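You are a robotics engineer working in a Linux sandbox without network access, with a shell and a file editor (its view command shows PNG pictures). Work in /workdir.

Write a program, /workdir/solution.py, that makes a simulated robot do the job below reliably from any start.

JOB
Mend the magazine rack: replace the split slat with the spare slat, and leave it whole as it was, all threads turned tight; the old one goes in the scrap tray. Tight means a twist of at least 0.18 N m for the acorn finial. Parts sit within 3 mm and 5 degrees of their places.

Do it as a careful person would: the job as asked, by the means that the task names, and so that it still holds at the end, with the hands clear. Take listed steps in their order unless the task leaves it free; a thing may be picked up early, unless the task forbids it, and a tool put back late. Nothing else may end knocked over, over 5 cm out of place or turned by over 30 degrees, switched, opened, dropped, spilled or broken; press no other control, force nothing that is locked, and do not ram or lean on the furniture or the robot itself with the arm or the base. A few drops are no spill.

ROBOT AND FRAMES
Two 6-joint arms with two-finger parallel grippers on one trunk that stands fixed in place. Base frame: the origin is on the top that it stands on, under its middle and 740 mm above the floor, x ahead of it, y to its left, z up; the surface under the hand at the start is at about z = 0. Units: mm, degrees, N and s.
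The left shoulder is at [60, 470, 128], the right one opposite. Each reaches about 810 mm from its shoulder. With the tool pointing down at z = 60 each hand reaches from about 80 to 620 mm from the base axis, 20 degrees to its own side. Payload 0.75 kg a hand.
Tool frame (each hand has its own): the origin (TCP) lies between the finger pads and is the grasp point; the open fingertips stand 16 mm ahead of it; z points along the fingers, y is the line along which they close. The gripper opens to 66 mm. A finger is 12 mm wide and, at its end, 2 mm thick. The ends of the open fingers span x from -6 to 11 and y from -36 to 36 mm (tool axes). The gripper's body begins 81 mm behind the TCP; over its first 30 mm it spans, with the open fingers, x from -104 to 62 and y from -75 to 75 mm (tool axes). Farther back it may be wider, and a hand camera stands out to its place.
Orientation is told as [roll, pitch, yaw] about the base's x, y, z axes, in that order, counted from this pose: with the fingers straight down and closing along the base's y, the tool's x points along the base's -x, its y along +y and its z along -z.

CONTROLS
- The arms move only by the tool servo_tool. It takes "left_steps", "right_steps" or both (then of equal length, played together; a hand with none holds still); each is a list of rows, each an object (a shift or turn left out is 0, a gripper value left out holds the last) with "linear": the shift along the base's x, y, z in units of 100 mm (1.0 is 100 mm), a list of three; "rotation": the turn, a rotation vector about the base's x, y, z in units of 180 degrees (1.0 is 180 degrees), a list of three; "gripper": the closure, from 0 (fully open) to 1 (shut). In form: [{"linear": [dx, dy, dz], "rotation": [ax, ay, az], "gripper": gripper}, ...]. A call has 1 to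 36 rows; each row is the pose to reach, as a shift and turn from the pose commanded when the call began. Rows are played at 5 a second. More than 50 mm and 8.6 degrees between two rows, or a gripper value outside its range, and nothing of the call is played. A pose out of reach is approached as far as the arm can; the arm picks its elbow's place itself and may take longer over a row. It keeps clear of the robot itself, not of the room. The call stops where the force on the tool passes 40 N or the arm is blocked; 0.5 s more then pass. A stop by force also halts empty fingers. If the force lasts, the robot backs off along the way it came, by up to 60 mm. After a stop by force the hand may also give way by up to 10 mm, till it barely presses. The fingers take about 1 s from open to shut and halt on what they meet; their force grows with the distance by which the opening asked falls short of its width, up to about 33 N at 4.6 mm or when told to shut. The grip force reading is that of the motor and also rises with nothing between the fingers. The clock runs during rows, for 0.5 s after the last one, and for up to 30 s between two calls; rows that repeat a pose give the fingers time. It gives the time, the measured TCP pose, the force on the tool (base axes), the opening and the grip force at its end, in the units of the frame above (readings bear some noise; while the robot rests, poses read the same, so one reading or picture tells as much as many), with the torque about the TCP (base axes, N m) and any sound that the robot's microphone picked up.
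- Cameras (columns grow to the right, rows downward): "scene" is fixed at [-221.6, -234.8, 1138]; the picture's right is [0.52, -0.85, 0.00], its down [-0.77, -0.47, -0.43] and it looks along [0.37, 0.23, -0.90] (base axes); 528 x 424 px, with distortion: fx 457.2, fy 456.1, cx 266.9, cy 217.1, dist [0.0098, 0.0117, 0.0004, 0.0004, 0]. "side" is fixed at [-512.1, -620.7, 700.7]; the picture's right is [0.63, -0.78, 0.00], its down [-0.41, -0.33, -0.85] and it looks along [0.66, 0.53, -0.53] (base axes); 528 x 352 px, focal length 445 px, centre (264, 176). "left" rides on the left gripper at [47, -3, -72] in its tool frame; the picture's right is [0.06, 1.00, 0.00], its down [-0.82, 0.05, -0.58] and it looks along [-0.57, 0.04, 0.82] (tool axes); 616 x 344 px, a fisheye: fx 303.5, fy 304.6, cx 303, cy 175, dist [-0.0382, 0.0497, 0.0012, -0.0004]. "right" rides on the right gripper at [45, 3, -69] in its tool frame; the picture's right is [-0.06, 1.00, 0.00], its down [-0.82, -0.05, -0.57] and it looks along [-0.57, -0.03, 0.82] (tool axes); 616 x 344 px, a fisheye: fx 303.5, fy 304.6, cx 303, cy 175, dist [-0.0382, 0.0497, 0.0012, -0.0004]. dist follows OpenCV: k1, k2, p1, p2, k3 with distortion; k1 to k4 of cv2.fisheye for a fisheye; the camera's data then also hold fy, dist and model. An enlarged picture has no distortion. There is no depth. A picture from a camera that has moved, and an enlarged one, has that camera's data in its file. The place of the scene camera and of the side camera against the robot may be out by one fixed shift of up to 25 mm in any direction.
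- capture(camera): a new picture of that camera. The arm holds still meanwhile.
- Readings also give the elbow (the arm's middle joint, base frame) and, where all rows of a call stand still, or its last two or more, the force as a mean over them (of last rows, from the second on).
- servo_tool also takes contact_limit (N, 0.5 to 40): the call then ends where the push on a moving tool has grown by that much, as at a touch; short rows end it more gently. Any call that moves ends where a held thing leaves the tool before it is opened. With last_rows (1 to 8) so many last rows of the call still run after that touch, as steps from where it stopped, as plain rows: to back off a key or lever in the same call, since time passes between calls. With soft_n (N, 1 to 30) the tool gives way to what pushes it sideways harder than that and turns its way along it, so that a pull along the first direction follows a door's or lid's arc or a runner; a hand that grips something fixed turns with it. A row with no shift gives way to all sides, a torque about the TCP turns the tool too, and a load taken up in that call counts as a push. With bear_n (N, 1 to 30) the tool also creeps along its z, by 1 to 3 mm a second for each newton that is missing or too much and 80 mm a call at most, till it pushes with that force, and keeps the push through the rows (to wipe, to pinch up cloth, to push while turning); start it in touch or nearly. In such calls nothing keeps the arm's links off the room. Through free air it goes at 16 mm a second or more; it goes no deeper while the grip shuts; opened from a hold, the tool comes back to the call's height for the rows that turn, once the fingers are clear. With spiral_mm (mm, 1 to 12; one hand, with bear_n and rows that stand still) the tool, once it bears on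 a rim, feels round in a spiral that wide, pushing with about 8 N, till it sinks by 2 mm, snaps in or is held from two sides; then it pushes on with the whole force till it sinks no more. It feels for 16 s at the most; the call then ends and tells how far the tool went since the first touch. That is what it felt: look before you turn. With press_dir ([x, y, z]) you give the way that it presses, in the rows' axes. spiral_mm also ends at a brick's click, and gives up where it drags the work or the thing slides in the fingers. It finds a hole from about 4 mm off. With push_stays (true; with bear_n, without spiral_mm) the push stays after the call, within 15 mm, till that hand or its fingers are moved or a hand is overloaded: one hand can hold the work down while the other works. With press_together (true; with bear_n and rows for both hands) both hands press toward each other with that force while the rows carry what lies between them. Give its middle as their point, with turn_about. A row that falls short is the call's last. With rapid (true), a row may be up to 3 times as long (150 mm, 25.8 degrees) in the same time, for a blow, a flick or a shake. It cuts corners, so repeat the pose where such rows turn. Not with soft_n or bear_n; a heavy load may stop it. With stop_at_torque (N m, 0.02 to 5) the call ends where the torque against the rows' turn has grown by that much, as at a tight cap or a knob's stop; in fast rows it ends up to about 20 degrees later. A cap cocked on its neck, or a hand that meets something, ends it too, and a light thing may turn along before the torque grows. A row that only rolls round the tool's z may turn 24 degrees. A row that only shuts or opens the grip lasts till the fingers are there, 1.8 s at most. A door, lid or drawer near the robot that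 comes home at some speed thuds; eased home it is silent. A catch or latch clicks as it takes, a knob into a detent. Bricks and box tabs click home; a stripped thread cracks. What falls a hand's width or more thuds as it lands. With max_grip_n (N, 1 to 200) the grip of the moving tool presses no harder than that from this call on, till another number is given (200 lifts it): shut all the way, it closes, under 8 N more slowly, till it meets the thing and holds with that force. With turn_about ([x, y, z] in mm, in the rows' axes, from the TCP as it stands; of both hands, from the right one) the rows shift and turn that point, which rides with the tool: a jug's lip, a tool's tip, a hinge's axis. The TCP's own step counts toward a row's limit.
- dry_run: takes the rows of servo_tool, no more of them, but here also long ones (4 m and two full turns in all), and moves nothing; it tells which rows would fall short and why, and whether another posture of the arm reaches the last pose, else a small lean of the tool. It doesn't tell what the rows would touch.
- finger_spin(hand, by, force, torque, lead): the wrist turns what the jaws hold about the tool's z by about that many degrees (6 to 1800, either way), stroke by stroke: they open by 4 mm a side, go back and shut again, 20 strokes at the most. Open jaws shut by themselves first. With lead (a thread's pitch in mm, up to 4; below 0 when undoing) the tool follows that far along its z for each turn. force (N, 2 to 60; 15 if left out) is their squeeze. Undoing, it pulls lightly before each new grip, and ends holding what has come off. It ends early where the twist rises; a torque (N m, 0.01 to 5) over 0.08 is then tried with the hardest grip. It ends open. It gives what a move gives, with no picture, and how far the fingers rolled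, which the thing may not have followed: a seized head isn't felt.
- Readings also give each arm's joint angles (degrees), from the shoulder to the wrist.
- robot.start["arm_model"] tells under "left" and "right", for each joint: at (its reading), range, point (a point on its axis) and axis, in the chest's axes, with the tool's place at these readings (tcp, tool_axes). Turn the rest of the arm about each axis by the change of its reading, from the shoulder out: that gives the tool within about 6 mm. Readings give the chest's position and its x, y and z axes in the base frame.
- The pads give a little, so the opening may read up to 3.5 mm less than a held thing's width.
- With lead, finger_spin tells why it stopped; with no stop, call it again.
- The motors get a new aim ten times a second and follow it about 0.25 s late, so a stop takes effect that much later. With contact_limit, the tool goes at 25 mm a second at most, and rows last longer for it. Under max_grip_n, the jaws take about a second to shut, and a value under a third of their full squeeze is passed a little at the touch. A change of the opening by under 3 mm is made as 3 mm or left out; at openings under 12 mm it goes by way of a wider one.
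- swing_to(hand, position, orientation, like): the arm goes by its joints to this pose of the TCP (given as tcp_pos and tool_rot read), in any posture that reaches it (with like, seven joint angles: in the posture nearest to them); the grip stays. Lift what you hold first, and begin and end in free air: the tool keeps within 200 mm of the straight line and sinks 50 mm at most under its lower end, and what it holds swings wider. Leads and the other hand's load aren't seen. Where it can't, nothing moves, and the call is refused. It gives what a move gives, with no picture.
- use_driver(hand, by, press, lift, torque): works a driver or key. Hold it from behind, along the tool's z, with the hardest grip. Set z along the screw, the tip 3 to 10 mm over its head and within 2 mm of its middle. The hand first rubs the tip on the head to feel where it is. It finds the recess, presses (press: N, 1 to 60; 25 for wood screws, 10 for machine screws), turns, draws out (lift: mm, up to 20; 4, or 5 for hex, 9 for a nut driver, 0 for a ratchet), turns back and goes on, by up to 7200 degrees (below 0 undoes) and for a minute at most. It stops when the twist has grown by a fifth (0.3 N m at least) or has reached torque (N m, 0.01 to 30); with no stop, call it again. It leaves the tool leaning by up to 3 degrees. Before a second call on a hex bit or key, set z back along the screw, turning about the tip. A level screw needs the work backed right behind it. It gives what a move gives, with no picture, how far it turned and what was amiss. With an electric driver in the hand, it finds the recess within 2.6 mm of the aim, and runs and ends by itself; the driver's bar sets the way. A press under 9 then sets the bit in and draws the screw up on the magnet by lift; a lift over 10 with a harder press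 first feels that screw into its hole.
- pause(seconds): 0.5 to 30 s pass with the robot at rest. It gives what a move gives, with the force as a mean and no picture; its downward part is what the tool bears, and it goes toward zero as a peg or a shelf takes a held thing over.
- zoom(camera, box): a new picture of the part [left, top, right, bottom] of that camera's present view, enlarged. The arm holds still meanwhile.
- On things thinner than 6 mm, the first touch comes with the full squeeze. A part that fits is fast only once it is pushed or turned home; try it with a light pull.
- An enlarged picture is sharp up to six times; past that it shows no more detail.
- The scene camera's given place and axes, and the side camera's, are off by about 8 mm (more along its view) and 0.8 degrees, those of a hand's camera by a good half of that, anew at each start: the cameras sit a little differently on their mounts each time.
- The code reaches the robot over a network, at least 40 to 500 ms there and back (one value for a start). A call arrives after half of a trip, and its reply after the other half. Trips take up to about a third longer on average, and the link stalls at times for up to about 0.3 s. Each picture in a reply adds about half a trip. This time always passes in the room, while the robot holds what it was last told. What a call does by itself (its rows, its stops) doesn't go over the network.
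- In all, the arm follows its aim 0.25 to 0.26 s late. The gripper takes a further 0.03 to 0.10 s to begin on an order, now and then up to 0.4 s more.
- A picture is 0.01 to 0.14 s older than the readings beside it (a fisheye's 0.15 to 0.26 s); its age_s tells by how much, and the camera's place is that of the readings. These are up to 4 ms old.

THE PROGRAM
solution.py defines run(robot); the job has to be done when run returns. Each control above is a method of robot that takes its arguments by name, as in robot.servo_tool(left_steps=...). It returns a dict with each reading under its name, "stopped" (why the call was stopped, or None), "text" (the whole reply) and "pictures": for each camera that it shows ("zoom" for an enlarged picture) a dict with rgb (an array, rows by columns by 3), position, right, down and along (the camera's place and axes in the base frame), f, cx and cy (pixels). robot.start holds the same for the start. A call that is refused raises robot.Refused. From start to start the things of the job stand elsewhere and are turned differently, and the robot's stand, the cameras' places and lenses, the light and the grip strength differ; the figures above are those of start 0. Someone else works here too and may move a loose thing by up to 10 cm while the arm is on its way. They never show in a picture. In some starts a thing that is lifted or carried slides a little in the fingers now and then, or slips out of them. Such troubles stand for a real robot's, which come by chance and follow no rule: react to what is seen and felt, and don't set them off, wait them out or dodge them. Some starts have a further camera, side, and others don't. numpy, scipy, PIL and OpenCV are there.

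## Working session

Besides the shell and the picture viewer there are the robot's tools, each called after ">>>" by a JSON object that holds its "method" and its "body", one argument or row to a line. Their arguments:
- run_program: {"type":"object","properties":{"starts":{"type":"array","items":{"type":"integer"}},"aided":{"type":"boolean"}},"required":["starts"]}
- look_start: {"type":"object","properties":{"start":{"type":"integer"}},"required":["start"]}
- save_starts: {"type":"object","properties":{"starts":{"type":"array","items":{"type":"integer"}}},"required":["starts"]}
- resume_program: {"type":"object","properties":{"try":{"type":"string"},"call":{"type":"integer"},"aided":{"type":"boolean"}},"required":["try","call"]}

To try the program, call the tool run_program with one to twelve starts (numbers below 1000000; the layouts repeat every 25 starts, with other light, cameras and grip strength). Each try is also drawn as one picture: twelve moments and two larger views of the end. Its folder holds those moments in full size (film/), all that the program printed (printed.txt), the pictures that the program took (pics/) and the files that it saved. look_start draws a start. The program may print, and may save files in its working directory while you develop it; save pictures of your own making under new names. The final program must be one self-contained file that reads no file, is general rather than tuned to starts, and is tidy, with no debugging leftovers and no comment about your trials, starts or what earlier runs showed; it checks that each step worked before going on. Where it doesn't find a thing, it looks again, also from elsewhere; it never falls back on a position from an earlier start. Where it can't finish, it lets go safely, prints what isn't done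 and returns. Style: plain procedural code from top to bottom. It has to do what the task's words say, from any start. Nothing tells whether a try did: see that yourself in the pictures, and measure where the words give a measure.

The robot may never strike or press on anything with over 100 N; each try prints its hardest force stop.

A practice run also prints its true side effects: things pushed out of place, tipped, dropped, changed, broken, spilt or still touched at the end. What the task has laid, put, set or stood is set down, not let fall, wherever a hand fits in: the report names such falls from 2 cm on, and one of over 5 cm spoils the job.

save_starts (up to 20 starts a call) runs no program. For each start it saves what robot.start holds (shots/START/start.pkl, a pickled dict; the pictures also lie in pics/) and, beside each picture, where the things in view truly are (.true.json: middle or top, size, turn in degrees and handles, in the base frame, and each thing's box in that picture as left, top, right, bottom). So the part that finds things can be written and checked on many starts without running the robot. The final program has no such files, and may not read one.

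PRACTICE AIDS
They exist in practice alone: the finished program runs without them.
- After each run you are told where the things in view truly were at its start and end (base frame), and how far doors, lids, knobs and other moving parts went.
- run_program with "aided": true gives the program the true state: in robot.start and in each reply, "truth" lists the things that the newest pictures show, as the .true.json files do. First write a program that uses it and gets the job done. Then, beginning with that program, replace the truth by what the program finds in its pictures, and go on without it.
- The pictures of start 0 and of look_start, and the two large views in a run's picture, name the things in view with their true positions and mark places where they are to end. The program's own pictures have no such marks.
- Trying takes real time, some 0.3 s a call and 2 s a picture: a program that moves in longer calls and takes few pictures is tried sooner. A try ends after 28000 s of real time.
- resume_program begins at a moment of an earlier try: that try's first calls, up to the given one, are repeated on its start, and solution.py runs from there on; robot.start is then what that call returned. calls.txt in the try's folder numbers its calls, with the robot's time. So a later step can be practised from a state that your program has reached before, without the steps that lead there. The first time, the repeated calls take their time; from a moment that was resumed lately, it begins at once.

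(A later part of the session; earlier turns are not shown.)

```bash
cd /workdir && cat src/a_geom.py src/b_fit.py src/c_things.py
```

```text
import cv2
import numpy as np
from scipy.ndimage import gaussian_filter1d
from scipy.optimize import least_squares
from scipy.spatial import ConvexHull
from scipy.spatial.transform import Rotation

# ---------------------------------------------------------------- poses (4 x 4, mm and degrees)

X, Y, Z = np.eye(3)
FINGERS_DOWN = np.diag([-1.0, 1.0, -1.0])
FINGERS_DOWN_4 = np.diag([-1.0, 1.0, -1.0, 1])


def turn(vector):
    return cv2.Rodrigues(np.radians(np.asarray(vector, float)))[0]


def turn_of(matrix):
    return Rotation.from_matrix(matrix[:3, :3]).as_rotvec(degrees=True)


def pose(place=(0, 0, 0), axes=None):
    result = np.eye(4)
    result[:3, 3] = place
    if axes is not None:
        result[:3, :3] = axes
    return result


def shift(x=0.0, y=0.0, z=0.0):
    return pose((x, y, z))


def spin(vector, about=(0, 0, 0)):
    axes = turn(vector)
    return pose(about - axes @ np.asarray(about, float), axes)


def inverse(frame):
    return pose(-frame[:3, :3].T @ frame[:3, 3], frame[:3, :3].T)


def carry(frame, points):
    return np.asarray(points, float) @ frame[:3, :3].T + frame[:3, 3]


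def nudged(frame, step):
    """The frame shifted by step[:3] and turned by step[3:], in its own axes."""
    return frame @ pose(step[:3], turn(step[3:]))


def offset(frame, other):
    """The step that nudges frame into other."""
    between = inverse(frame) @ other
    return np.r_[between[:3, 3], turn_of(between)]


def heading(frame):
    return np.degrees(np.arctan2(frame[1, 0], frame[0, 0]))


def upright(x, y, z, yaw):
    return pose((x, y, z), turn(Z * yaw))


def unit(vectors):
    return vectors / np.maximum(np.linalg.norm(vectors, axis=-1, keepdims=True), 1e-9)


def wrapped(angle, period=360.0):
    return (angle + period / 2) % period - period / 2


# ---------------------------------------------------------------- cameras

def stated_pose(picture):
    axes = np.column_stack([picture["right"], picture["down"], picture["along"]])
    return pose(picture["position"], Rotation.from_matrix(axes).as_matrix())


def project(picture, points):
    """Pixels of points that are given in the camera's axes."""
    x, y, z = np.moveaxis(np.asarray(points, float), -1, 0)
    k = picture.get("dist", np.zeros(5))
    if picture.get("model") == "fisheye":
        radius = np.maximum(np.hypot(x, y), 1e-9)
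        a = np.minimum(np.arctan2(radius, z), 1.6)
        scale = a * (1 + k[0] * a ** 2 + k[1] * a ** 4 + k[2] * a ** 6 + k[3] * a ** 8) / radius
        u, v = x * scale, y * scale
    else:
        x, y = np.clip(np.array([x, y]) / np.maximum(z, 1e-3), -3, 3)
        r2 = x * x + y * y
        scale = 1 + k[0] * r2 + k[1] * r2 ** 2
        u = x * scale + 2 * k[2] * x * y + k[3] * (r2 + 2 * x * x)
        v = y * scale + k[2] * (r2 + 2 * y * y) + 2 * k[3] * x * y
    f = picture["f"]
    return np.stack([f * u + picture["cx"] - 0.5, picture.get("fy", f) * v + picture["cy"] - 0.5], -1)


def inside(picture, pixels, margin=0):
    rows, columns = picture["rgb"].shape[:2]
    return np.all((pixels >= margin) & (pixels <= np.array([columns, rows]) - 1 - margin), axis=-1)


def sample(image, pixels):
    flat = np.asarray(pixels, np.float32).reshape(-1, 2)
    grid = np.resize(flat, (len(flat) // 512 + 1, 512, 2))
    values = cv2.remap(image, grid, None, cv2.INTER_LINEAR, borderMode=cv2.BORDER_REPLICATE)
    return values.reshape((-1,) + image.shape[2:])[:len(flat)].reshape(pixels.shape[:-1] + image.shape[2:])


# From the logarithms of red, green and blue to brightness, redness and yellowness.
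SHADES = np.array([[0.3, 1, 0], [0.5, -1, 1], [0.2, 0, -1]], np.float32)


def colours(picture):
    if "colours" not in picture:
        picture["colours"] = picture["rgb"].astype(np.float32)
    return picture["colours"]


def shades(picture):
    """Brightness, redness and yellowness, on a scale that the light's strength does not change."""
    return np.log(colours(picture) + 14) @ SHADES

# ---------------------------------------------------------------- convex solids and their outlines

AIR, WALNUT, ASH, STEEL, RED, PAPER, ROBOT = range(7)


def solid(corners, stuff, bevel=0.0):
    corners = np.asarray(corners, float)
    hull = ConvexHull(corners)
    planes, face = np.unique(hull.equations.round(4) + 0.0, axis=0, return_inverse=True)
    ends, faces = [], []
    for facet, neighbours in enumerate(hull.neighbors):
        for k, other in enumerate(neighbours):
            if face[facet] < face[other]:
                ends.append(corners[np.delete(hull.simplices[facet], k)])
                faces.append((face[facet], face[other]))
    return {"planes": planes, "ends": np.array(ends), "faces": np.array(faces), "stuff": stuff, "bevel": bevel}


def block(xs, ys, zs, stuff, bevel=0.0):
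    return solid([(x, y, z) for x in xs for y in ys for z in zs], stuff, bevel)


def lathed(profile, stuff, sides=20):
    angles = np.arange(sides) * 2 * np.pi / sides
    return solid([(r * np.cos(a), r * np.sin(a), z) for r, z in profile for a in angles], stuff)


def placed(solids, frame):
    result = []
    for part in solids:
        planes = part["planes"] @ inverse(frame)
        result.append(dict(part, planes=planes, ends=carry(frame, part["ends"])))
    return result


def cast(solids, rays):
    """Distance, stuff and face normal of what each ray from the origin meets first."""
    distance = np.full(len(rays), 1e6)
    stuff = np.full(len(rays), AIR)
    normal = np.zeros((len(rays), 3))
    for part in solids:
        planes = part["planes"]
        rate = rays @ planes[:, :3].T
        reach = -planes[:, 3] / np.where(np.abs(rate) < 1e-9, 1e-9, rate)
        entries = np.where(rate < -1e-9, reach, -1e9)
        entry = entries.max(1)
        hit = (entry < np.where(rate >= -1e-9, reach, 1e9).min(1)) & (entry > 0) & (entry < distance)
        distance[hit], stuff[hit] = entry[hit], part["stuff"]
        normal[hit] = planes[entries[hit].argmax(1), :3]
    return distance, stuff, normal


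def outline(picture, solids, others, spacing):
    """Points on the edges of solids (camera's axes) that should show, and the stuff on each side."""
    points, tangents, owners = [], [], []
    for number, part in enumerate(solids):
        facing = part["planes"][part["faces"], 3] > 0
        normals = part["planes"][part["faces"], :3]
        sharp = np.sum(normals[:, 0] * normals[:, 1], 1) < 0.6
        rim = facing[:, 0] != facing[:, 1]
        keep = rim | (facing[:, 0] & sharp)
        start, span = part["ends"][keep, 0], np.diff(part["ends"][keep], axis=1)[:, 0]
        angle = np.linalg.norm(unit(start + span) - unit(start), axis=1)
        count = np.clip(np.round(angle * picture["f"] / spacing), 1, 150).astype(int)
        edge = np.repeat(np.arange(len(count)), count)
        share = (np.arange(len(edge)) - np.repeat(np.cumsum(count) - count, count) + 0.5) / count[edge]
        near, far = (np.linalg.norm(p, axis=1)[edge] for p in (start, start + span))
        share = share * near / (share * near + (1 - share) * far)
        point, tangent = start[edge] + span[edge] * share[:, None], unit(span)[edge]
        both = normals[keep].sum(1)[edge]
        outward = unit(np.cross(point, tangent))
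        outward *= np.sign(np.sum(outward * both, 1))[:, None]
        rounding = np.where(rim[keep][edge, None], outward, unit(both)) - both
        points.append(point + part["bevel"] * rounding)
        tangents.append(tangent)
        owners.append(np.column_stack([point, np.full(len(edge), number)]))
    points, tangents, owners = np.vstack(points), np.vstack(tangents), np.vstack(owners)
    keep = inside(picture, project(picture, points), 4) & (points[:, 2] > 15)
    points, tangents, owners = points[keep], tangents[keep], owners[keep]
    corners = owners[:, :3]
    depth = np.linalg.norm(corners, axis=1)
    across = unit(np.cross(corners, tangents))
    gap = across * (depth * 1.2 / picture["f"])[:, None]
    scene = solids + others
    seen = cast(scene, unit(corners))[0] > depth - 0.6
    (d0, s0, n0), (d1, s1, n1) = (cast(scene, unit(corners + sign * gap)) for sign in (-1, 1))
    flush = (s0 == s1) & (np.sum(n0 * n1, 1) > 0.9) & (np.abs(d0 - d1) < 0.15 * depth)
    fingers = np.array([part["stuff"] == ROBOT for part in solids])[owners[:, 3].astype(int)]
    keep = seen & ~flush & np.where(fingers, s0 != s1, (s0 != ROBOT) & (s1 != ROBOT)) & (np.minimum(d0, d1) < depth + 30)
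    return {"points": points[keep], "tangents": tangents[keep], "across": across[keep],
            "before": s0[keep], "behind": s1[keep], "owner": owners[keep, 3].astype(int)}


# ---------------------------------------------------------------- fitting outlines to a picture

# Typical brightness, redness and yellowness of each stuff, against the bench.
LOOKS = np.array([[0, 0, 0], [-0.7, 0.35, 0.15], [0.0, 0.12, 0.35], [0, 0, -0.1], [-0.5, 1.0, -0.05], [0.4, -0.03, -0.08],
                  [-1.2, 0, -0.1]])
CHANNEL_WEIGHT = np.array([1.0, 2.5, 2.0])


def edge_evidence(picture, edges, reach):
    """Looks across each expected edge; gives its pixel, its normal, and the places and strengths of steps."""
    points = edges["points"]
    pixels = project(picture, points)
    along = unit(project(picture, points + 0.2 * edges["tangents"]) - pixels)
    normal = along[:, ::-1] * [1, -1]
    normal *= np.sign(np.sum(normal * (project(picture, points + 0.2 * edges["across"]) - pixels), 1))[:, None]
    steps = np.arange(-reach - 3, reach + 4)
    line = pixels[:, None] + steps[:, None] * normal[:, None]
    rows = np.array([sample(colours(picture), line + k * along[:, None]) for k in (-2, 0, 2)])
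    level = gaussian_filter1d(rows.mean(0), 0.9, axis=1) + 14
    steep = gaussian_filter1d(rows.mean(0), 0.9, axis=1, order=1)
    slope = steep / level @ SHADES * CHANNEL_WEIGHT
    size = np.linalg.norm(slope, axis=2)
    steep = np.linalg.norm(steep @ SHADES * CHANNEL_WEIGHT, axis=2)
    askew = gaussian_filter1d(rows[2] - rows[0], 0.9, axis=1) / level @ SHADES * CHANNEL_WEIGHT
    askew = np.linalg.norm(askew, axis=2) / 4
    expected = unit((LOOKS[edges["behind"]] - LOOKS[edges["before"]]) * CHANNEL_WEIGHT)
    agreement = np.einsum("nsc,nc->ns", unit(slope), expected)
    trust = np.where((edges["before"] == edges["behind"])[:, None], 0.35, np.clip(0.55 + 0.6 * agreement, 0.15, 1))
    strength = trust * size ** 2 / (size ** 2 + 0.05 ** 2) * np.exp(-(askew / (0.4 * size + 1e-6)) ** 2)
    left, middle, right = steep[:, 2:-4], steep[:, 3:-3], steep[:, 4:-2]
    peak = (middle >= left) & (middle > right) & inside(picture, line[:, 3:-3], 2)
    place = steps[3:-3] + 0.5 * (left - right) / np.minimum(left - 2 * middle + right, -1e-6)
    strength = np.where(peak, strength[:, 3:-3], 0)
    best = np.argsort(-strength, axis=1)[:, :2 + reach // 3]
    return pixels, normal, np.take_along_axis(place, best, 1), np.take_along_axis(strength, best, 1)


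def support(moves, places, strengths, blur):
    """How well edges that are moved by so many pixels meet a step, and the steps that they meet."""
    match = strengths * np.exp(-0.5 * ((places - moves[..., None]) / blur) ** 2)
    best = match.argmax(-1)[..., None]
    return np.take_along_axis(match, best, -1)[..., 0], np.take_along_axis(np.broadcast_to(places, match.shape), best, -1)[..., 0]


def settle(slopes, places, strengths, guesses, centre, blurs, worth):
    """Climbs from each guess to the nearest best fit; gives the best of them and its information."""
    for blur in blurs:
        weight, target = support(guesses @ slopes.T, places, strengths, blur)
        weight = weight * worth / blur ** 2
        information = np.einsum("gn,ni,nj->gij", weight, slopes, slopes, optimize=True) + np.eye(len(centre))
        guesses = np.linalg.solve(information, ((weight * target) @ slopes + centre)[..., None])[..., 0]
    scores = support(guesses @ slopes.T, places, strengths, blurs[-1])[0].sum(1) * worth
    best = np.argmax(scores - 0.5 * np.sum((guesses - centre) ** 2, 1))
    return guesses[best], information[best]


def fit(picture, solids, guess, freedom, others=(), spacing=6.0, worth=0.25):
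    """Fits the pose of solids in the camera's axes.

    The columns of freedom are the steps (see nudged) by which the guess may well be wrong.
    Gives the pose, the share of the outline that was found, and the covariance of the step."""
    random = np.random.default_rng(0)
    state = np.zeros(freedom.shape[1])
    spread = np.eye(len(state))
    result = {"pose": guess, "share": 0.0, "count": 0, "cover": freedom @ freedom.T}
    for stage in range(5):
        frame = nudged(guess, freedom @ state)
        edges = outline(picture, placed(solids, frame), list(others), spacing)
        if len(edges["points"]) < 8:
            return result
        own = carry(inverse(frame), edges["points"])
        flow = np.stack([project(picture, carry(nudged(guess, freedom @ (state + step)), own))
                         for step in 0.01 * np.eye(len(state))], -1)
        flow = (flow - project(picture, edges["points"])[..., None]) / 0.01
        doubt = np.percentile(np.linalg.norm(flow @ spread, axis=(1, 2)), 70)
        reach = int(np.clip(2.5 * doubt + 2, 4, 60))
        pixels, normal, places, strengths = edge_evidence(picture, edges, reach)
        slopes = np.einsum("nc,nck->nk", normal, flow)
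        guesses = np.zeros((1, len(state)))
        if doubt > 1.5:
            trials = np.vstack([guesses, random.normal(size=(2500, len(state))) @ spread.T])
            few = random.permutation(len(slopes))[:250]
            grid = np.arange(-reach, reach + 1.0)
            blur = max(1.5, doubt / 6)
            table = support(np.repeat(grid[:, None], len(few), 1), places[few], strengths[few], blur)[0]
            index = np.clip(np.round(trials @ slopes[few].T).astype(int) + reach, 0, 2 * reach)
            rank = np.argsort(-table[index, np.arange(len(few))].sum(1))
            guesses = np.vstack([guesses, trials[rank[:24]]])
        blurs = np.geomspace(max(1.2, doubt / 5), 0.8, 12)
        step, information = settle(slopes, places, strengths, guesses, -state, blurs, worth)
        state = state + step
        spread = spread * min(0.35, 4 / max(doubt, 1e-3))
        if doubt <= 1.5 and np.abs(slopes @ step).max() < 1.5:
            break
    match = support(slopes @ step, places, strengths, 0.9)[0]
    ideal = np.where(edges["before"] == edges["behind"], 0.35, 1.0)
    return {"pose": nudged(guess, freedom @ state), "share": match.sum() / ideal.sum(), "count": match.sum(),
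            "cover": freedom @ np.linalg.inv(information) @ freedom.T,
            "edges": edges, "pixels": pixels + normal * (slopes @ step)[:, None], "match": match / ideal,
            "miss": support(slopes @ step, places, strengths, 2.0)[1] - slopes @ step, "normal": normal}


def freedom_about(frame, pivot, shifts, turns):
    """Steps of frame for shifts along, and turns about, the axes of pivot (both in the same axes)."""
    steps = np.diag(np.r_[np.broadcast_to(shifts, 3), np.broadcast_to(turns, 3)].astype(float))
    steps = steps[np.diag(steps) > 0]
    between = inverse(pivot) @ frame
    return np.column_stack([offset(frame, nudged(pivot, 0.01 * step) @ between) / 0.01 for step in steps])


# ---------------------------------------------------------------- the shapes of the things

HAND_BODY = [block(*spans, ROBOT) for spans in (
    ((-32, 32), (-76, 76), (-112, -78)), ((-106, -25), (-26, 26), (-145, -80)),
    ((30, 64), (-18, 18), (-100, -58)), ((-40, 40), (-40, 40), (-235, -110)))]


def finger_solids(opening):
    """The two blades of a gripper in its tool frame, then all that lies behind them."""
    blade = [(7.7, 0, 16), (7.7, 2, 16), (-2, 0, 16), (-2, 2, 16), (15, 3.6, -20), (15, 17.5, -20),
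             (-29.5, 7.7, -60), (-29.5, 25, -60), (15, 7.7, -60)]
    bulge = [(18 + 11 * np.cos(a), y, -30 + 11 * np.sin(a)) for a in np.arange(8) * np.pi / 4 for y in (5, 33)]
    root = [(x, y, z) for x in (-20, 20) for y, z in ((12, -25), (20, -25), (12, -60), (40, -60))]
    return [solid((np.array(shape) + Y * opening / 2) * [1, side, 1], ROBOT)
            for shape in (blade, bulge, root) for side in (-1, 1)] + HAND_BODY


# A slat's frame has its origin in the middle, y along it and z up; so has the rail's.
SLAT_END, SLAT_HEIGHT = 130.0, 24.85
SLAT = [block((-6, 6), (-108, 108), (-9.4, 9.4), ASH, 0.6)] + [
    solid([(x, side * y, up * z) for x in (-6, 6) for up in (-1, 1)
           for y, z in ((108, 10.4), (110, 12.4), (128, 12.4), (130, 10.4))], ASH, 0.4) for side in (-1, 1)]
RAIL = [block((-16, 16), (-156, 156), (-8, 8), WALNUT, 1.0)]
# A finial's frame has its origin in the middle of its foot.
FINIAL = [lathed(profile, WALNUT) for profile in (
    [(11, 0), (11, 3.8), (9.2, 7.6)], [(9.2, 7.6), (11.2, 12.5)], [(11.2, 12.5), (14.1, 15.2), (14.1, 26.2), (10.7, 33.1), (3.6, 38)])]
TRAY_FLOOR = 4.0
TRAY = [block((-60, 60), (-155, 155), (0, TRAY_FLOOR), RED)] + [
    block(xs, ys, (TRAY_FLOOR, 35), RED) for side in (-1, 1)
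    for xs, ys in (((side * 57, side * 60), (-155, 155)), ((-57, 57), (side * 152, side * 155)))]
# The leaflet leans back on a stand; its frame has its origin under the middle of its lower edge.
LEAFLET = placed([block((0, 1.5), (-210, 210), (0, 303), PAPER)], shift(2, 0, 3) @ spin(Y * 30))

# The rack's frame has its origin on the bench, under the middle of the side that comes apart; x points
# to the other side.
DEPTH, POST_Y, POST_TOP, RAIL_TOP, STUD_TOP, SLAT_FLOOR = 124.0, 136.0, 196.0, 212.0, 222.7, 44.0
STUD = [lathed([(2.9, POST_TOP), (2.9, STUD_TOP - 1.2), (1.9, STUD_TOP)], STEEL, 12)]


def slat_seat(level):
    return shift(z=SLAT_FLOOR + (level + 0.5) * SLAT_HEIGHT)


def rack_solids(slats=6, rail=True, finials=(-1, 1)):
    parts = [block((7, DEPTH - 7), (-126, 126), (18, 24), ASH)]
    for x in (0, DEPTH):
        parts.append(block((x - 7, x + 7), (-122, 122), (18, 44), WALNUT, 1.0))
    for side in (-1, 1):
        y = side * POST_Y
        parts.append(block((DEPTH - 14, DEPTH + 14), (y - 14, y + 14), (0, POST_TOP), WALNUT, 1.0))
        parts.append(block((-14, 14), (side * 130.8, side * 150), (0, POST_TOP), WALNUT, 1.0))
        parts += [block(xs, (side * 122, side * 130.8), (0, POST_TOP), WALNUT, 1.0) for xs in ((-14, -6.3), (6.3, 14))]
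        parts += [block((14, DEPTH - 14), (y - 7, y + 7), zs, WALNUT, 1.0) for zs in ((18, 44), (156, 182))]
        parts.append(block((DEPTH / 2 - 20, DEPTH / 2 + 20), (y - 4, y + 4), (44, 156), ASH, 0.5))
        parts += placed(FINIAL, shift(DEPTH, y, RAIL_TOP))
        parts += placed(FINIAL, shift(0, y, RAIL_TOP)) if side in finials else placed(STUD, shift(y=y))
    parts += placed(RAIL, shift(DEPTH, 0, POST_TOP + 8))
    for x, count in ((0, slats), (DEPTH, 6)):
        parts.append(block((x - 6, x + 6), (-130, 130), (47, SLAT_FLOOR + count * SLAT_HEIGHT - 3), ASH, 0.6))
    if rail:
        parts += placed(RAIL, shift(z=POST_TOP + 8))
    else:
        parts += placed(SLAT[1:], slat_seat(slats - 1))
    return parts


# For each kind of thing: one convex solid that holds it, the height of its origin when it stands on the
# bench, and its stuff with the flat patches (frame, half width, half length) by which it is spotted.
BULK = {"slat": block((-6, 6), (-130, 130), (-12.4, 12.4), ASH), "rail": RAIL[0],
        "finial": block((-14, 14), (-14, 14), (0, 38), WALNUT), "tray": block((-60, 60), (-155, 155), (0, 35), RED),
        "rack": block((-16, DEPTH + 16), (-156, 156), (0, 250), WALNUT),
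        "leaflet": solid([(x, y, z) for y in (-210, 210) for x, z in ((0, 0), (193, 0), (150, 266), (160, 266))], PAPER)}
STANDS_AT = {"slat": 12.4, "rail": 8.0, "finial": 0.0, "tray": 0.0, "rack": 0.0, "leaflet": 0.0}
PATCHES = {"slat": (ASH, [(shift(z=3), 2, 124)]), "rail": (WALNUT, [(shift(z=4), 11, 150)]),
           "finial": (WALNUT, [(shift(z=20), 7, 7)]), "tray": (RED, [(shift(z=20), 52, 147)]),
           "rack": (WALNUT, [(shift(x, 0, 206), 11, 150) for x in (0, DEPTH)]),
           "leaflet": (PAPER, [(shift(78, 0, 134) @ spin(-Y * 60), 144, 203)])}
BARS = ("slat", "rail")
# The opening that the fingers read on each kind of part, and the height of the grip over its origin.
WIDTH = {"slat": 10.8, "rail": 31.1, "finial": 26.2}
GRIP_HEIGHT = {"slat": 8.0, "rail": 10.5, "finial": 25.0}
SHAPES = {"slat": SLAT, "rail": RAIL, "finial": FINIAL, "tray": TRAY, "rack": rack_solids(), "leaflet": LEAFLET}


def kind(name):
    return name.split()[-1]


def edge_points(solids, spacing=20.0):
    return np.vstack([np.linspace(first, last, int(np.linalg.norm(last - first) / spacing) + 2)
                      for part in solids for first, last in part["ends"]])
```

```bash
cd /workdir && cat src/d_world.py src/e_motion.py
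```

```text
# ---------------------------------------------------------------- what is known, and how well
# Every uncertain quantity (an arm's errors, a camera's mount, a thing's pose) is a frame of six numbers
# that hangs on a parent. One Kalman filter holds them all, so each picture improves all that it bears on.

HANDS = ("left", "right")
SIDE = {"left": 1, "right": -1}
JOINTS = [0, 1, 3, 4, 5, 6]
PLAY = np.array([0.45, 0.45, 0.45, 0.1, 0.1, 0.1])
ON_BENCH = np.array([1, 1, 0, 0, 0, 1])


def arm_chain(world, hand, angles):
    """The tool's pose at these joint angles, and its change per degree of each joint."""
    model = world["models"][hand]
    frame = shift(*world["chest"])
    axes, points = [], []
    for joint, angle in zip(JOINTS, angles):
        axis, point = unit(np.array(model["axis"][joint])), np.array(model["point"][joint])
        axes.append(frame[:3, :3] @ axis)
        points.append(carry(frame, point))
        frame = frame @ spin(axis * (angle - model["at"][joint]), point)
    tool = frame @ pose(model["tcp"], Rotation.from_matrix(np.transpose(model["tool_axes"])).as_matrix())
    return tool, np.vstack([np.radians(np.cross(axes, tool[:3, 3] - points)).T, np.transpose(axes)])


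def angles_for(world, hand, tool, start):
    """The joint angles near start that bring the ideal arm to the pose tool, or None."""
    angles = np.array(start, float)
    for _ in range(40):
        frame, rates = arm_chain(world, hand, angles)
        miss = np.r_[tool[:3, 3] - frame[:3, 3], turn_of(tool[:3, :3] @ frame[:3, :3].T)]
        if np.abs(miss).max() < 0.01:
            return angles
        step = np.linalg.lstsq(rates, miss, rcond=1e-4)[0]
        angles += step * min(1, 25 / np.abs(step).max())
    return None


def located(world, name, frames=None):
    frames = frames or world["frames"]
    if name is None:
        return np.eye(4)
    if name in HANDS:
        return tool_at(world, name, world["angles"][name], frames)
    return located(world, world["parent"][name], frames) @ frames[name]


def tool_at(world, hand, angles, frames=None):
    """Where the tool truly is when the joints read these angles."""
    frames = frames or world["frames"]
    ideal = arm_chain(world, hand, angles + frames[hand + " joints"])[0]
    return base_error(world, hand, frames) @ ideal @ frames[hand + " tool"] @ frames[hand + " play"]


def base_error(world, hand, frames):
    foot = shift(*world["models"][hand]["point"][1])
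    return foot @ frames[hand + " base"] @ inverse(foot)


def held_by(world, hand):
    return next((name for name in world["shapes"] if world["parent"][name] == hand), None)


def ancestry(world, name):
    if name in HANDS:
        return {name + part for part in (" joints", " base", " tool", " play")}
    return set() if name is None else {name} | ancestry(world, world["parent"][name])


def stepped(value, step):
    return value + step if value.ndim == 1 else nudged(value, step)


def slot(world, name):
    start = 6 * list(world["frames"]).index(name)
    return slice(start, start + 6)


def define(world, name, value, doubts, parent=None):
    if name not in world["frames"]:
        world["cover"] = np.pad(world["cover"], (0, 6))
    world["frames"][name], world["parent"][name] = value, parent
    rows = slot(world, name)
    world["cover"][rows] = world["cover"][:, rows] = 0
    loosen(world, name, doubts)


def loosen(world, name, doubts):
    rows = slot(world, name)
    world["cover"][rows, rows] += np.diag(np.square(doubts) + 1e-6)


def relation(world, origin, name):
    """The pose of name in the axes of origin, and its change with everything that is uncertain."""
    def between(frames):
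        return inverse(located(world, origin, frames)) @ located(world, name, frames)

    frames = world["frames"]
    now = between(frames)
    slopes = np.zeros((6, len(world["cover"])))
    for key in ancestry(world, origin) ^ ancestry(world, name):
        changes = [offset(now, between({**frames, key: stepped(frames[key], step)})) for step in 0.01 * np.eye(6)]
        slopes[:, slot(world, key)] = np.transpose(changes) / 0.01
    return now, slopes


def doubt_of(world, origin, name):
    slopes = relation(world, origin, name)[1]
    return np.sqrt(np.diag(slopes @ world["cover"] @ slopes.T))


def hang(world, name, parent):
    """From now on name moves with parent."""
    value, slopes = relation(world, parent, name)
    change = np.eye(len(world["cover"]))
    change[slot(world, name)] = slopes
    world["cover"] = change @ world["cover"] @ change.T
    world["frames"][name], world["parent"][name] = value, parent


def lose_track(world, name):
    """Only the last place of name is known from now on."""
    hang(world, name, None)
    world["shapes"].pop(name, None)


def force_onto(world, name, value, keep, doubts):
    """Gives name a new value; only the steps marked in keep are still in doubt as they were."""
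    rows = slot(world, name)
    world["frames"][name] = value
    world["cover"][rows] *= np.reshape(keep, (6, 1))
    world["cover"][:, rows] *= keep
    loosen(world, name, doubts)


def learn(world, slopes, expected, step, left_over):
    gain = world["cover"] @ slopes.T @ np.linalg.inv(expected)
    change = gain @ step
    world["cover"] = world["cover"] - gain @ (expected - left_over) @ gain.T
    world["cover"] = (world["cover"] + world["cover"].T) / 2
    for name, value in world["frames"].items():
        world["frames"][name] = stepped(value, change[slot(world, name)])


def read_pose(reading, hand):
    axes = Rotation.from_euler("xyz", reading[hand + "_tool_rot"], degrees=True).as_matrix()
    return pose(reading[hand + "_tcp_pos"], axes @ FINGERS_DOWN)


def take_reading(world, reading):
    """Takes in a reply. The play of an arm that has moved is no longer what it was."""
    world["reading"] = reading
    for hand in HANDS:
        told = np.array(reading[hand + "_joint angles"])[JOINTS]
        angles = angles_for(world, hand, read_pose(reading, hand), told)
        angles = told if angles is None else angles
        travel = np.abs(angles - world["angles"].get(hand, angles)).max()
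        world["angles"][hand] = angles
        if travel > 0.01:
            kept = 0.93 * np.exp(-travel / 25)
            play = nudged(np.eye(4), kept * offset(np.eye(4), world["frames"][hand + " play"]))
            force_onto(world, hand + " play", play, np.full(6, kept), PLAY * np.sqrt(1 - kept ** 2))
    return reading


def new_world(robot):
    start = robot.start
    world = {"robot": robot, "models": start["arm_model"], "chest": (0, 0, round(start["chest position"][2])),
             "frames": {}, "parent": {}, "cover": np.zeros((0, 0)), "angles": {}, "shapes": {}, "stated": {},
             "built": {"slats": 6, "rail": True, "finials": (-1, 1)}, "lens": {}, "command": {}, "lag": {}, "sure": {}}
    take_reading(world, start)
    for hand in HANDS:
        define(world, hand + " joints", np.zeros(6), (0.8, 0.6, 0.6, 2.5, 1.8, 3.0))
        define(world, hand + " base", np.eye(4), (6, 6, 3, 0.4, 0.4, 0.1))
        define(world, hand + " tool", np.eye(4), (1.2, 1.0, 1.2, 0.3, 0.3, 0.3))
        define(world, hand + " play", np.eye(4), PLAY)
        world["command"][hand] = read_pose(start, hand)
        world["lag"][hand] = USUAL_LAG.copy()
        world["sure"][hand] = False
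    for camera, picture in start["pictures"].items():
        world["lens"][camera] = picture
        if camera in HANDS:
            world["stated"][camera] = inverse(read_pose(start, camera)) @ stated_pose(picture)
            define(world, camera + " camera", world["stated"][camera], (3.5, 3.5, 6, 0.5, 0.5, 0.5), camera)
        else:
            world["stated"][camera] = stated_pose(picture)
            define(world, camera + " camera", stated_pose(picture), (12, 12, 18, 0.8, 0.8, 0.8))
    return world


# ---------------------------------------------------------------- looking

# What one picture cannot tell: at best, and of a bar that is seen end on from the hand that holds it.
BLUR, END_ON_BLUR = (0.15, 0.15, 0.15, 0.05, 0.05, 0.05), (0.15, 1.0, 1.0, 1.0, 1.0, 0.08)


def viewed(world, camera, picture):
    """Hangs the picture's own frame (an enlarged one is turned) on its camera."""
    stated = world["stated"][camera]
    if camera in HANDS:
        stated = read_pose(world["reading"], camera) @ stated
    turned = (inverse(stated) @ stated_pose(picture))[:3, :3]
    enlarged = "model" not in picture and picture["f"] > 1.05 * world["lens"][camera]["f"]
    define(world, "picture", pose(axes=turned if enlarged else None), (0.1, 0.1, 0.2, 0.05, 0.05, 0.05), camera + " camera")
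    return picture


def snap(world, camera, points=None, margin=15):
    """A new picture; enlarged to the given points (base frame) where that gains detail."""
    lens = world["lens"][camera]
    rows, columns = lens["rgb"].shape[:2]
    if points is not None:
        pixels = project(lens, carry(inverse(located(world, camera + " camera")), points))
        low = np.clip(pixels.min(0) - margin, 0, [columns - 60, rows - 60])
        high = np.clip(pixels.max(0) + margin, low + 60, [columns, rows])
        if np.max(high - low) < 0.6 * columns:
            box = [int(value) for value in (*low, *high)]
            return viewed(world, camera, world["robot"].zoom(camera=camera, box=box)["pictures"]["zoom"])
    return viewed(world, camera, world["robot"].capture(camera=camera)["pictures"][camera])


def shape_of(world, name):
    if name in HANDS:
        return finger_solids(world["reading"][name + "_opening"])
    return world["shapes"][name]


def sight(world, picture, name, solids=None, hidden_by=(), least=0.35, spacing=6.0):
    """Finds name in the newest picture and learns from it. Gives the share of its outline that was found."""
    solids = solids or shape_of(world, name)
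    guess, slopes = relation(world, "picture", name)
    end_on = kind(name) in BARS and world["parent"]["picture"] == f"{world['parent'][name]} camera"
    expected = slopes @ world["cover"] @ slopes.T + np.diag(np.square(END_ON_BLUR if end_on else BLUR))
    back = inverse(located(world, "picture"))
    others = placed(hidden_by, guess)
    for other in (*HANDS, *world["shapes"]):
        if other != name:
            others += placed(shape_of(world, other), back @ located(world, other))
    found = fit(picture, solids, guess, np.linalg.cholesky(expected), others, spacing)
    step = offset(guess, found["pose"])
    surprise = np.sqrt(step @ np.linalg.solve(expected, step))
    good = found["share"] >= least and found["count"] >= 8 and surprise < 6
    TRACE(world, picture, name, found, step, surprise, good)
    if good:
        learn(world, slopes, expected, step, found["cover"])
    return found["share"] if good else 0.0


def sight_fingers(world, picture, hand):
    fingers = shape_of(world, hand)
    return sight(world, picture, hand, fingers[:2], fingers[2:], least=0.62, spacing=3.0)


# ---------------------------------------------------------------- moving
# A joint comes to rest behind its command, by an amount that depends on the way it last went. The rows
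# are led by that lag (first row: going down, second row: going up), which is learnt as the arm moves.

USUAL_LAG = np.array([[0.05, 1.8, 0.6, 0.25, 0.3, 0.3], [-0.05, 0.0, 0.0, -0.25, -0.35, -0.3]])
LOWEST_ANGLES = np.array([-76.5, -100, 16, -170, -100, -172])
HIGHEST_ANGLES = np.array([76.5, 68, 175, 170, 124, 172])
FULL_OPENING, HAND_LENGTH, CARRY_HEIGHT = 66.0, 200.0, 290.0


def tool_pose(place, yaw, lean=0.0):
    """Fingers down, the hand's camera looking toward yaw; lean tips the fingers that way."""
    return pose(place, turn(Z * yaw) @ turn(-Y * lean) @ FINGERS_DOWN)


def angles_at(world, hand, tool, start=None):
    """What the joints read when the tool truly is at this pose, or None."""
    frames = world["frames"]
    ideal = inverse(base_error(world, hand, frames)) @ tool @ inverse(frames[hand + " tool"] @ frames[hand + " play"])
    if start is None:
        waist, _, twist = wrist_places(world, hand, ideal)
        start = np.array([-SIDE[hand] * waist, 0, 90, 0, 90, SIDE[hand] * twist])
    angles = angles_for(world, hand, ideal, start + frames[hand + " joints"])
    return None if angles is None else angles - frames[hand + " joints"]


def wrist_places(world, hand, tools):
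    """Bearing and distance of the wrist from the shoulder, and the hand's turn against the arm."""
    shoulder = np.add(world["chest"], world["models"][hand]["point"][1])
    wrist = tools[..., :3, 3] - HAND_LENGTH * tools[..., :3, 2] - shoulder
    bearing = np.degrees(np.arctan2(wrist[..., 1], wrist[..., 0]))
    yaw = np.degrees(np.arctan2(-tools[..., 0, 1], tools[..., 1, 1]))
    return bearing, np.linalg.norm(wrist, axis=-1), wrapped(yaw - bearing)


def leeway(world, hand, tools):
    """About how far the poses lie within the arm's reach, in mm."""
    bearing, distance, twist = wrist_places(world, hand, tools)
    return np.min([np.radians(75 - np.abs(bearing)) * distance, 596 - distance, distance - 170, 4 * (160 - np.abs(twist))], 0)


def within_reach(world, hand, tool):
    """The nearest pose at the same height that the arm reaches well."""
    for _ in range(100):
        bearing, distance, _ = wrist_places(world, hand, tool)
        if abs(bearing) < 75 and distance < 597:
            break
        tool = shift(*(2 * X if abs(bearing) >= 75 else -2 * turn(Z * bearing) @ X)) @ tool
    return tool


def between(first, last, share):
    swing = turn_of(last[:3, :3] @ first[:3, :3].T)
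    return pose(first[:3, 3] + share * (last[:3, 3] - first[:3, 3]), turn(share * swing) @ first[:3, :3])


def strides(first, last, step, swing):
    miss = offset(first, last)
    return int(np.ceil(max(np.linalg.norm(miss[:3]) / step, np.linalg.norm(miss[3:]) / swing, 1)))


def play(world, hand, commands, **options):
    """Plays commanded poses as rows. Gives why the arm stopped early, or None."""
    poses = [world["command"][hand]]
    for command in commands:
        first, count = poses[-1], strides(poses[-1], command, 48, 8.3)
        poses += [between(first, command, (k + 1) / count) for k in range(count)]
    for begin in range(0, len(poses) - 1, 36):
        first, batch = poses[begin], poses[begin + 1:begin + 37]
        rows = [{"linear": list((row[:3, 3] - first[:3, 3]) / 100),
                 "rotation": list(turn_of(row[:3, :3] @ first[:3, :3].T) / 180)} for row in batch]
        reply = take_reading(world, world["robot"].servo_tool(**{hand + "_steps": rows}, **options))
        world["command"][hand] = batch[-1]
        adrift = np.linalg.norm(read_pose(reply, hand)[:3, 3] - batch[-1][:3, 3]) > 35
        if reply["stopped"] or adrift or "bear_n" in options or "soft_n" in options:
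            lose_command(world, hand)
        if reply["stopped"] or adrift:
            return reply["stopped"] or "fell short"
    return None


def lose_command(world, hand):
    world["command"][hand] = arm_chain(world, hand, world["angles"][hand] - world["lag"][hand].mean(0))[0]
    world["sure"][hand] = False


def regain_command(world, hand):
    """Makes the commanded pose known again, by commanding it outright."""
    command = world["command"][hand]
    orientation = Rotation.from_matrix(command[:3, :3] @ FINGERS_DOWN).as_euler("xyz", degrees=True)
    try:
        take_reading(world, world["robot"].swing_to(hand=hand, position=list(command[:3, 3]), orientation=list(orientation),
                                                    like=world["reading"][hand + "_joint angles"]))
        world["sure"][hand] = True
    except world["robot"].Refused:
        pass


def holds(world, hand, name):
    return abs(world["reading"][hand + "_opening"] - WIDTH[kind(name)]) < 2.5


def move(world, hand, *stops, step=30.0, swing=6.0, hold=0, free=True, **options):
    """Takes the tool along straight lines through true poses. Gives why it stopped early, or None."""
    lags = world["lag"][hand].copy()
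    angles = begun = world["angles"][hand]
    commanded = angles_for(world, hand, world["command"][hand], angles)
    lag = lags.mean(0) if commanded is None else angles - commanded
    if free and np.linalg.norm(located(world, hand)[:3, 3] - stops[-1][:3, 3]) < 12:
        lags = np.array([np.clip(lag, lags[0], lags[0] + 1), np.clip(lag, lags[1] - 1, lags[1])])
    lag = np.clip(lag, lags[1], lags[0])
    first, commands = located(world, hand), []
    for stop in stops:
        count = strides(first, stop, step, swing)
        for k in range(count):
            ahead = angles_at(world, hand, between(first, stop, (k + 1) / count), angles)
            if ahead is None or np.any(((ahead < LOWEST_ANGLES) & (ahead < begun - 1)) | ((ahead > HIGHEST_ANGLES) & (ahead > begun + 1))):
                return "out of reach"
            change, angles = ahead - angles, ahead
            lag = lag + np.clip(np.abs(change) / 0.12, 0, 1) * (np.where(change > 0, lags[1], lags[0]) - lag)
            commands.append(arm_chain(world, hand, angles - lag)[0])
        first = stop
    stopped = play(world, hand, commands + commands[-1:] * hold, **options)
    if free and world["sure"][hand] and not stopped:
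        went = (np.abs(change) > 0.12) & (np.abs(world["angles"][hand] - begun) > 0.3)
        way = ((change > 0).astype(int), np.arange(6))
        world["lag"][hand][way] += 0.3 * went * np.clip(world["angles"][hand] - angles + lag - world["lag"][hand][way], -1, 1)
        world["lag"][hand] = np.sort(world["lag"][hand], 0)[::-1].copy()
    MOVED(world, hand, stops[-1], stopped, change, angles, lag)
    name = held_by(world, hand)
    if name and stopped:
        take_reading(world, world["robot"].pause(seconds=1))
    if name and not holds(world, hand, name):
        lose_track(world, name)
        raise LookupError(f"the {name} slipped out of the fingers")
    return stopped


def reach(world, hand, *stops, within=1.5, tries=3, **options):
    """Moves through free air and corrects until the tool is within so many mm of the last pose."""
    stopped = move(world, hand, *stops, hold=1, **options)
    for _ in range(tries):
        miss = offset(stops[-1], located(world, hand))
        if stopped or np.linalg.norm(np.r_[miss[:3] / within, miss[3:] / (0.5 + within / 3)]) < 1:
            break
        if not world["sure"][hand]:
            regain_command(world, hand)
        stopped = move(world, hand, stops[-1], hold=1)
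    if stopped:
        raise RuntimeError(f"the {hand} arm could not move on: {stopped}")


def raised(frame, height):
    return shift(z=height) @ frame


def at_height(frame, z):
    return raised(frame, z - frame[2, 3])


def travel(world, hand, goal, height=CARRY_HEIGHT, **options):
    """Up to a safe height, across the way that the joints turn, and down to the goal."""
    first = located(world, hand)
    ends = [within_reach(world, hand, at_height(end, max(end[2, 3], height))) for end in (first, goal)]
    begin, end = angles_at(world, hand, ends[0], world["angles"][hand]), angles_at(world, hand, ends[1])
    if begin is None or end is None:
        raise RuntimeError(f"the {hand} arm does not reach that far")
    shares = np.linspace(0, 1, int(np.abs(end - begin).max() / 15) + 2)
    stops = [at_height(tool_at(world, hand, begin + share * (end - begin)), np.interp(share, (0, 1), [end[2, 3] for end in ends]))
             for share in shares]
    reach(world, hand, *stops, goal, **options)


def set_grip(world, hand, opening, **options):
    """Brings the fingers to an opening in mm (0 shuts them on what is there). Gives the opening reached."""
    rows = [{"gripper": float(np.clip(1 - opening / FULL_OPENING, 0, 1))}] * 2
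    return take_reading(world, world["robot"].servo_tool(**{hand + "_steps": rows}, **options))[hand + "_opening"]


def roll(world, hand, degrees, step=20.0, **options):
    """Turns the wrist alone, anticlockwise as seen from behind the hand."""
    first = world["command"][hand]
    count = int(np.ceil(abs(degrees) / step))
    rows = [{"rotation": list(-first[:3, 2] * wrapped(degrees * (k + 1) / count) / 180)} for k in range(count)]
    reply = take_reading(world, world["robot"].servo_tool(**{hand + "_steps": rows}, **options))
    world["command"][hand] = first @ spin(-Z * degrees)
    if reply["stopped"]:
        lose_command(world, hand)
    return reply["stopped"]


def wrist_angle(world, hand):
    """How far the wrist is turned anticlockwise from the middle of its range."""
    tool, rates = arm_chain(world, hand, world["angles"][hand])
    return -world["angles"][hand][5] * np.sign(rates[3:, 5] @ tool[:3, 2])
```

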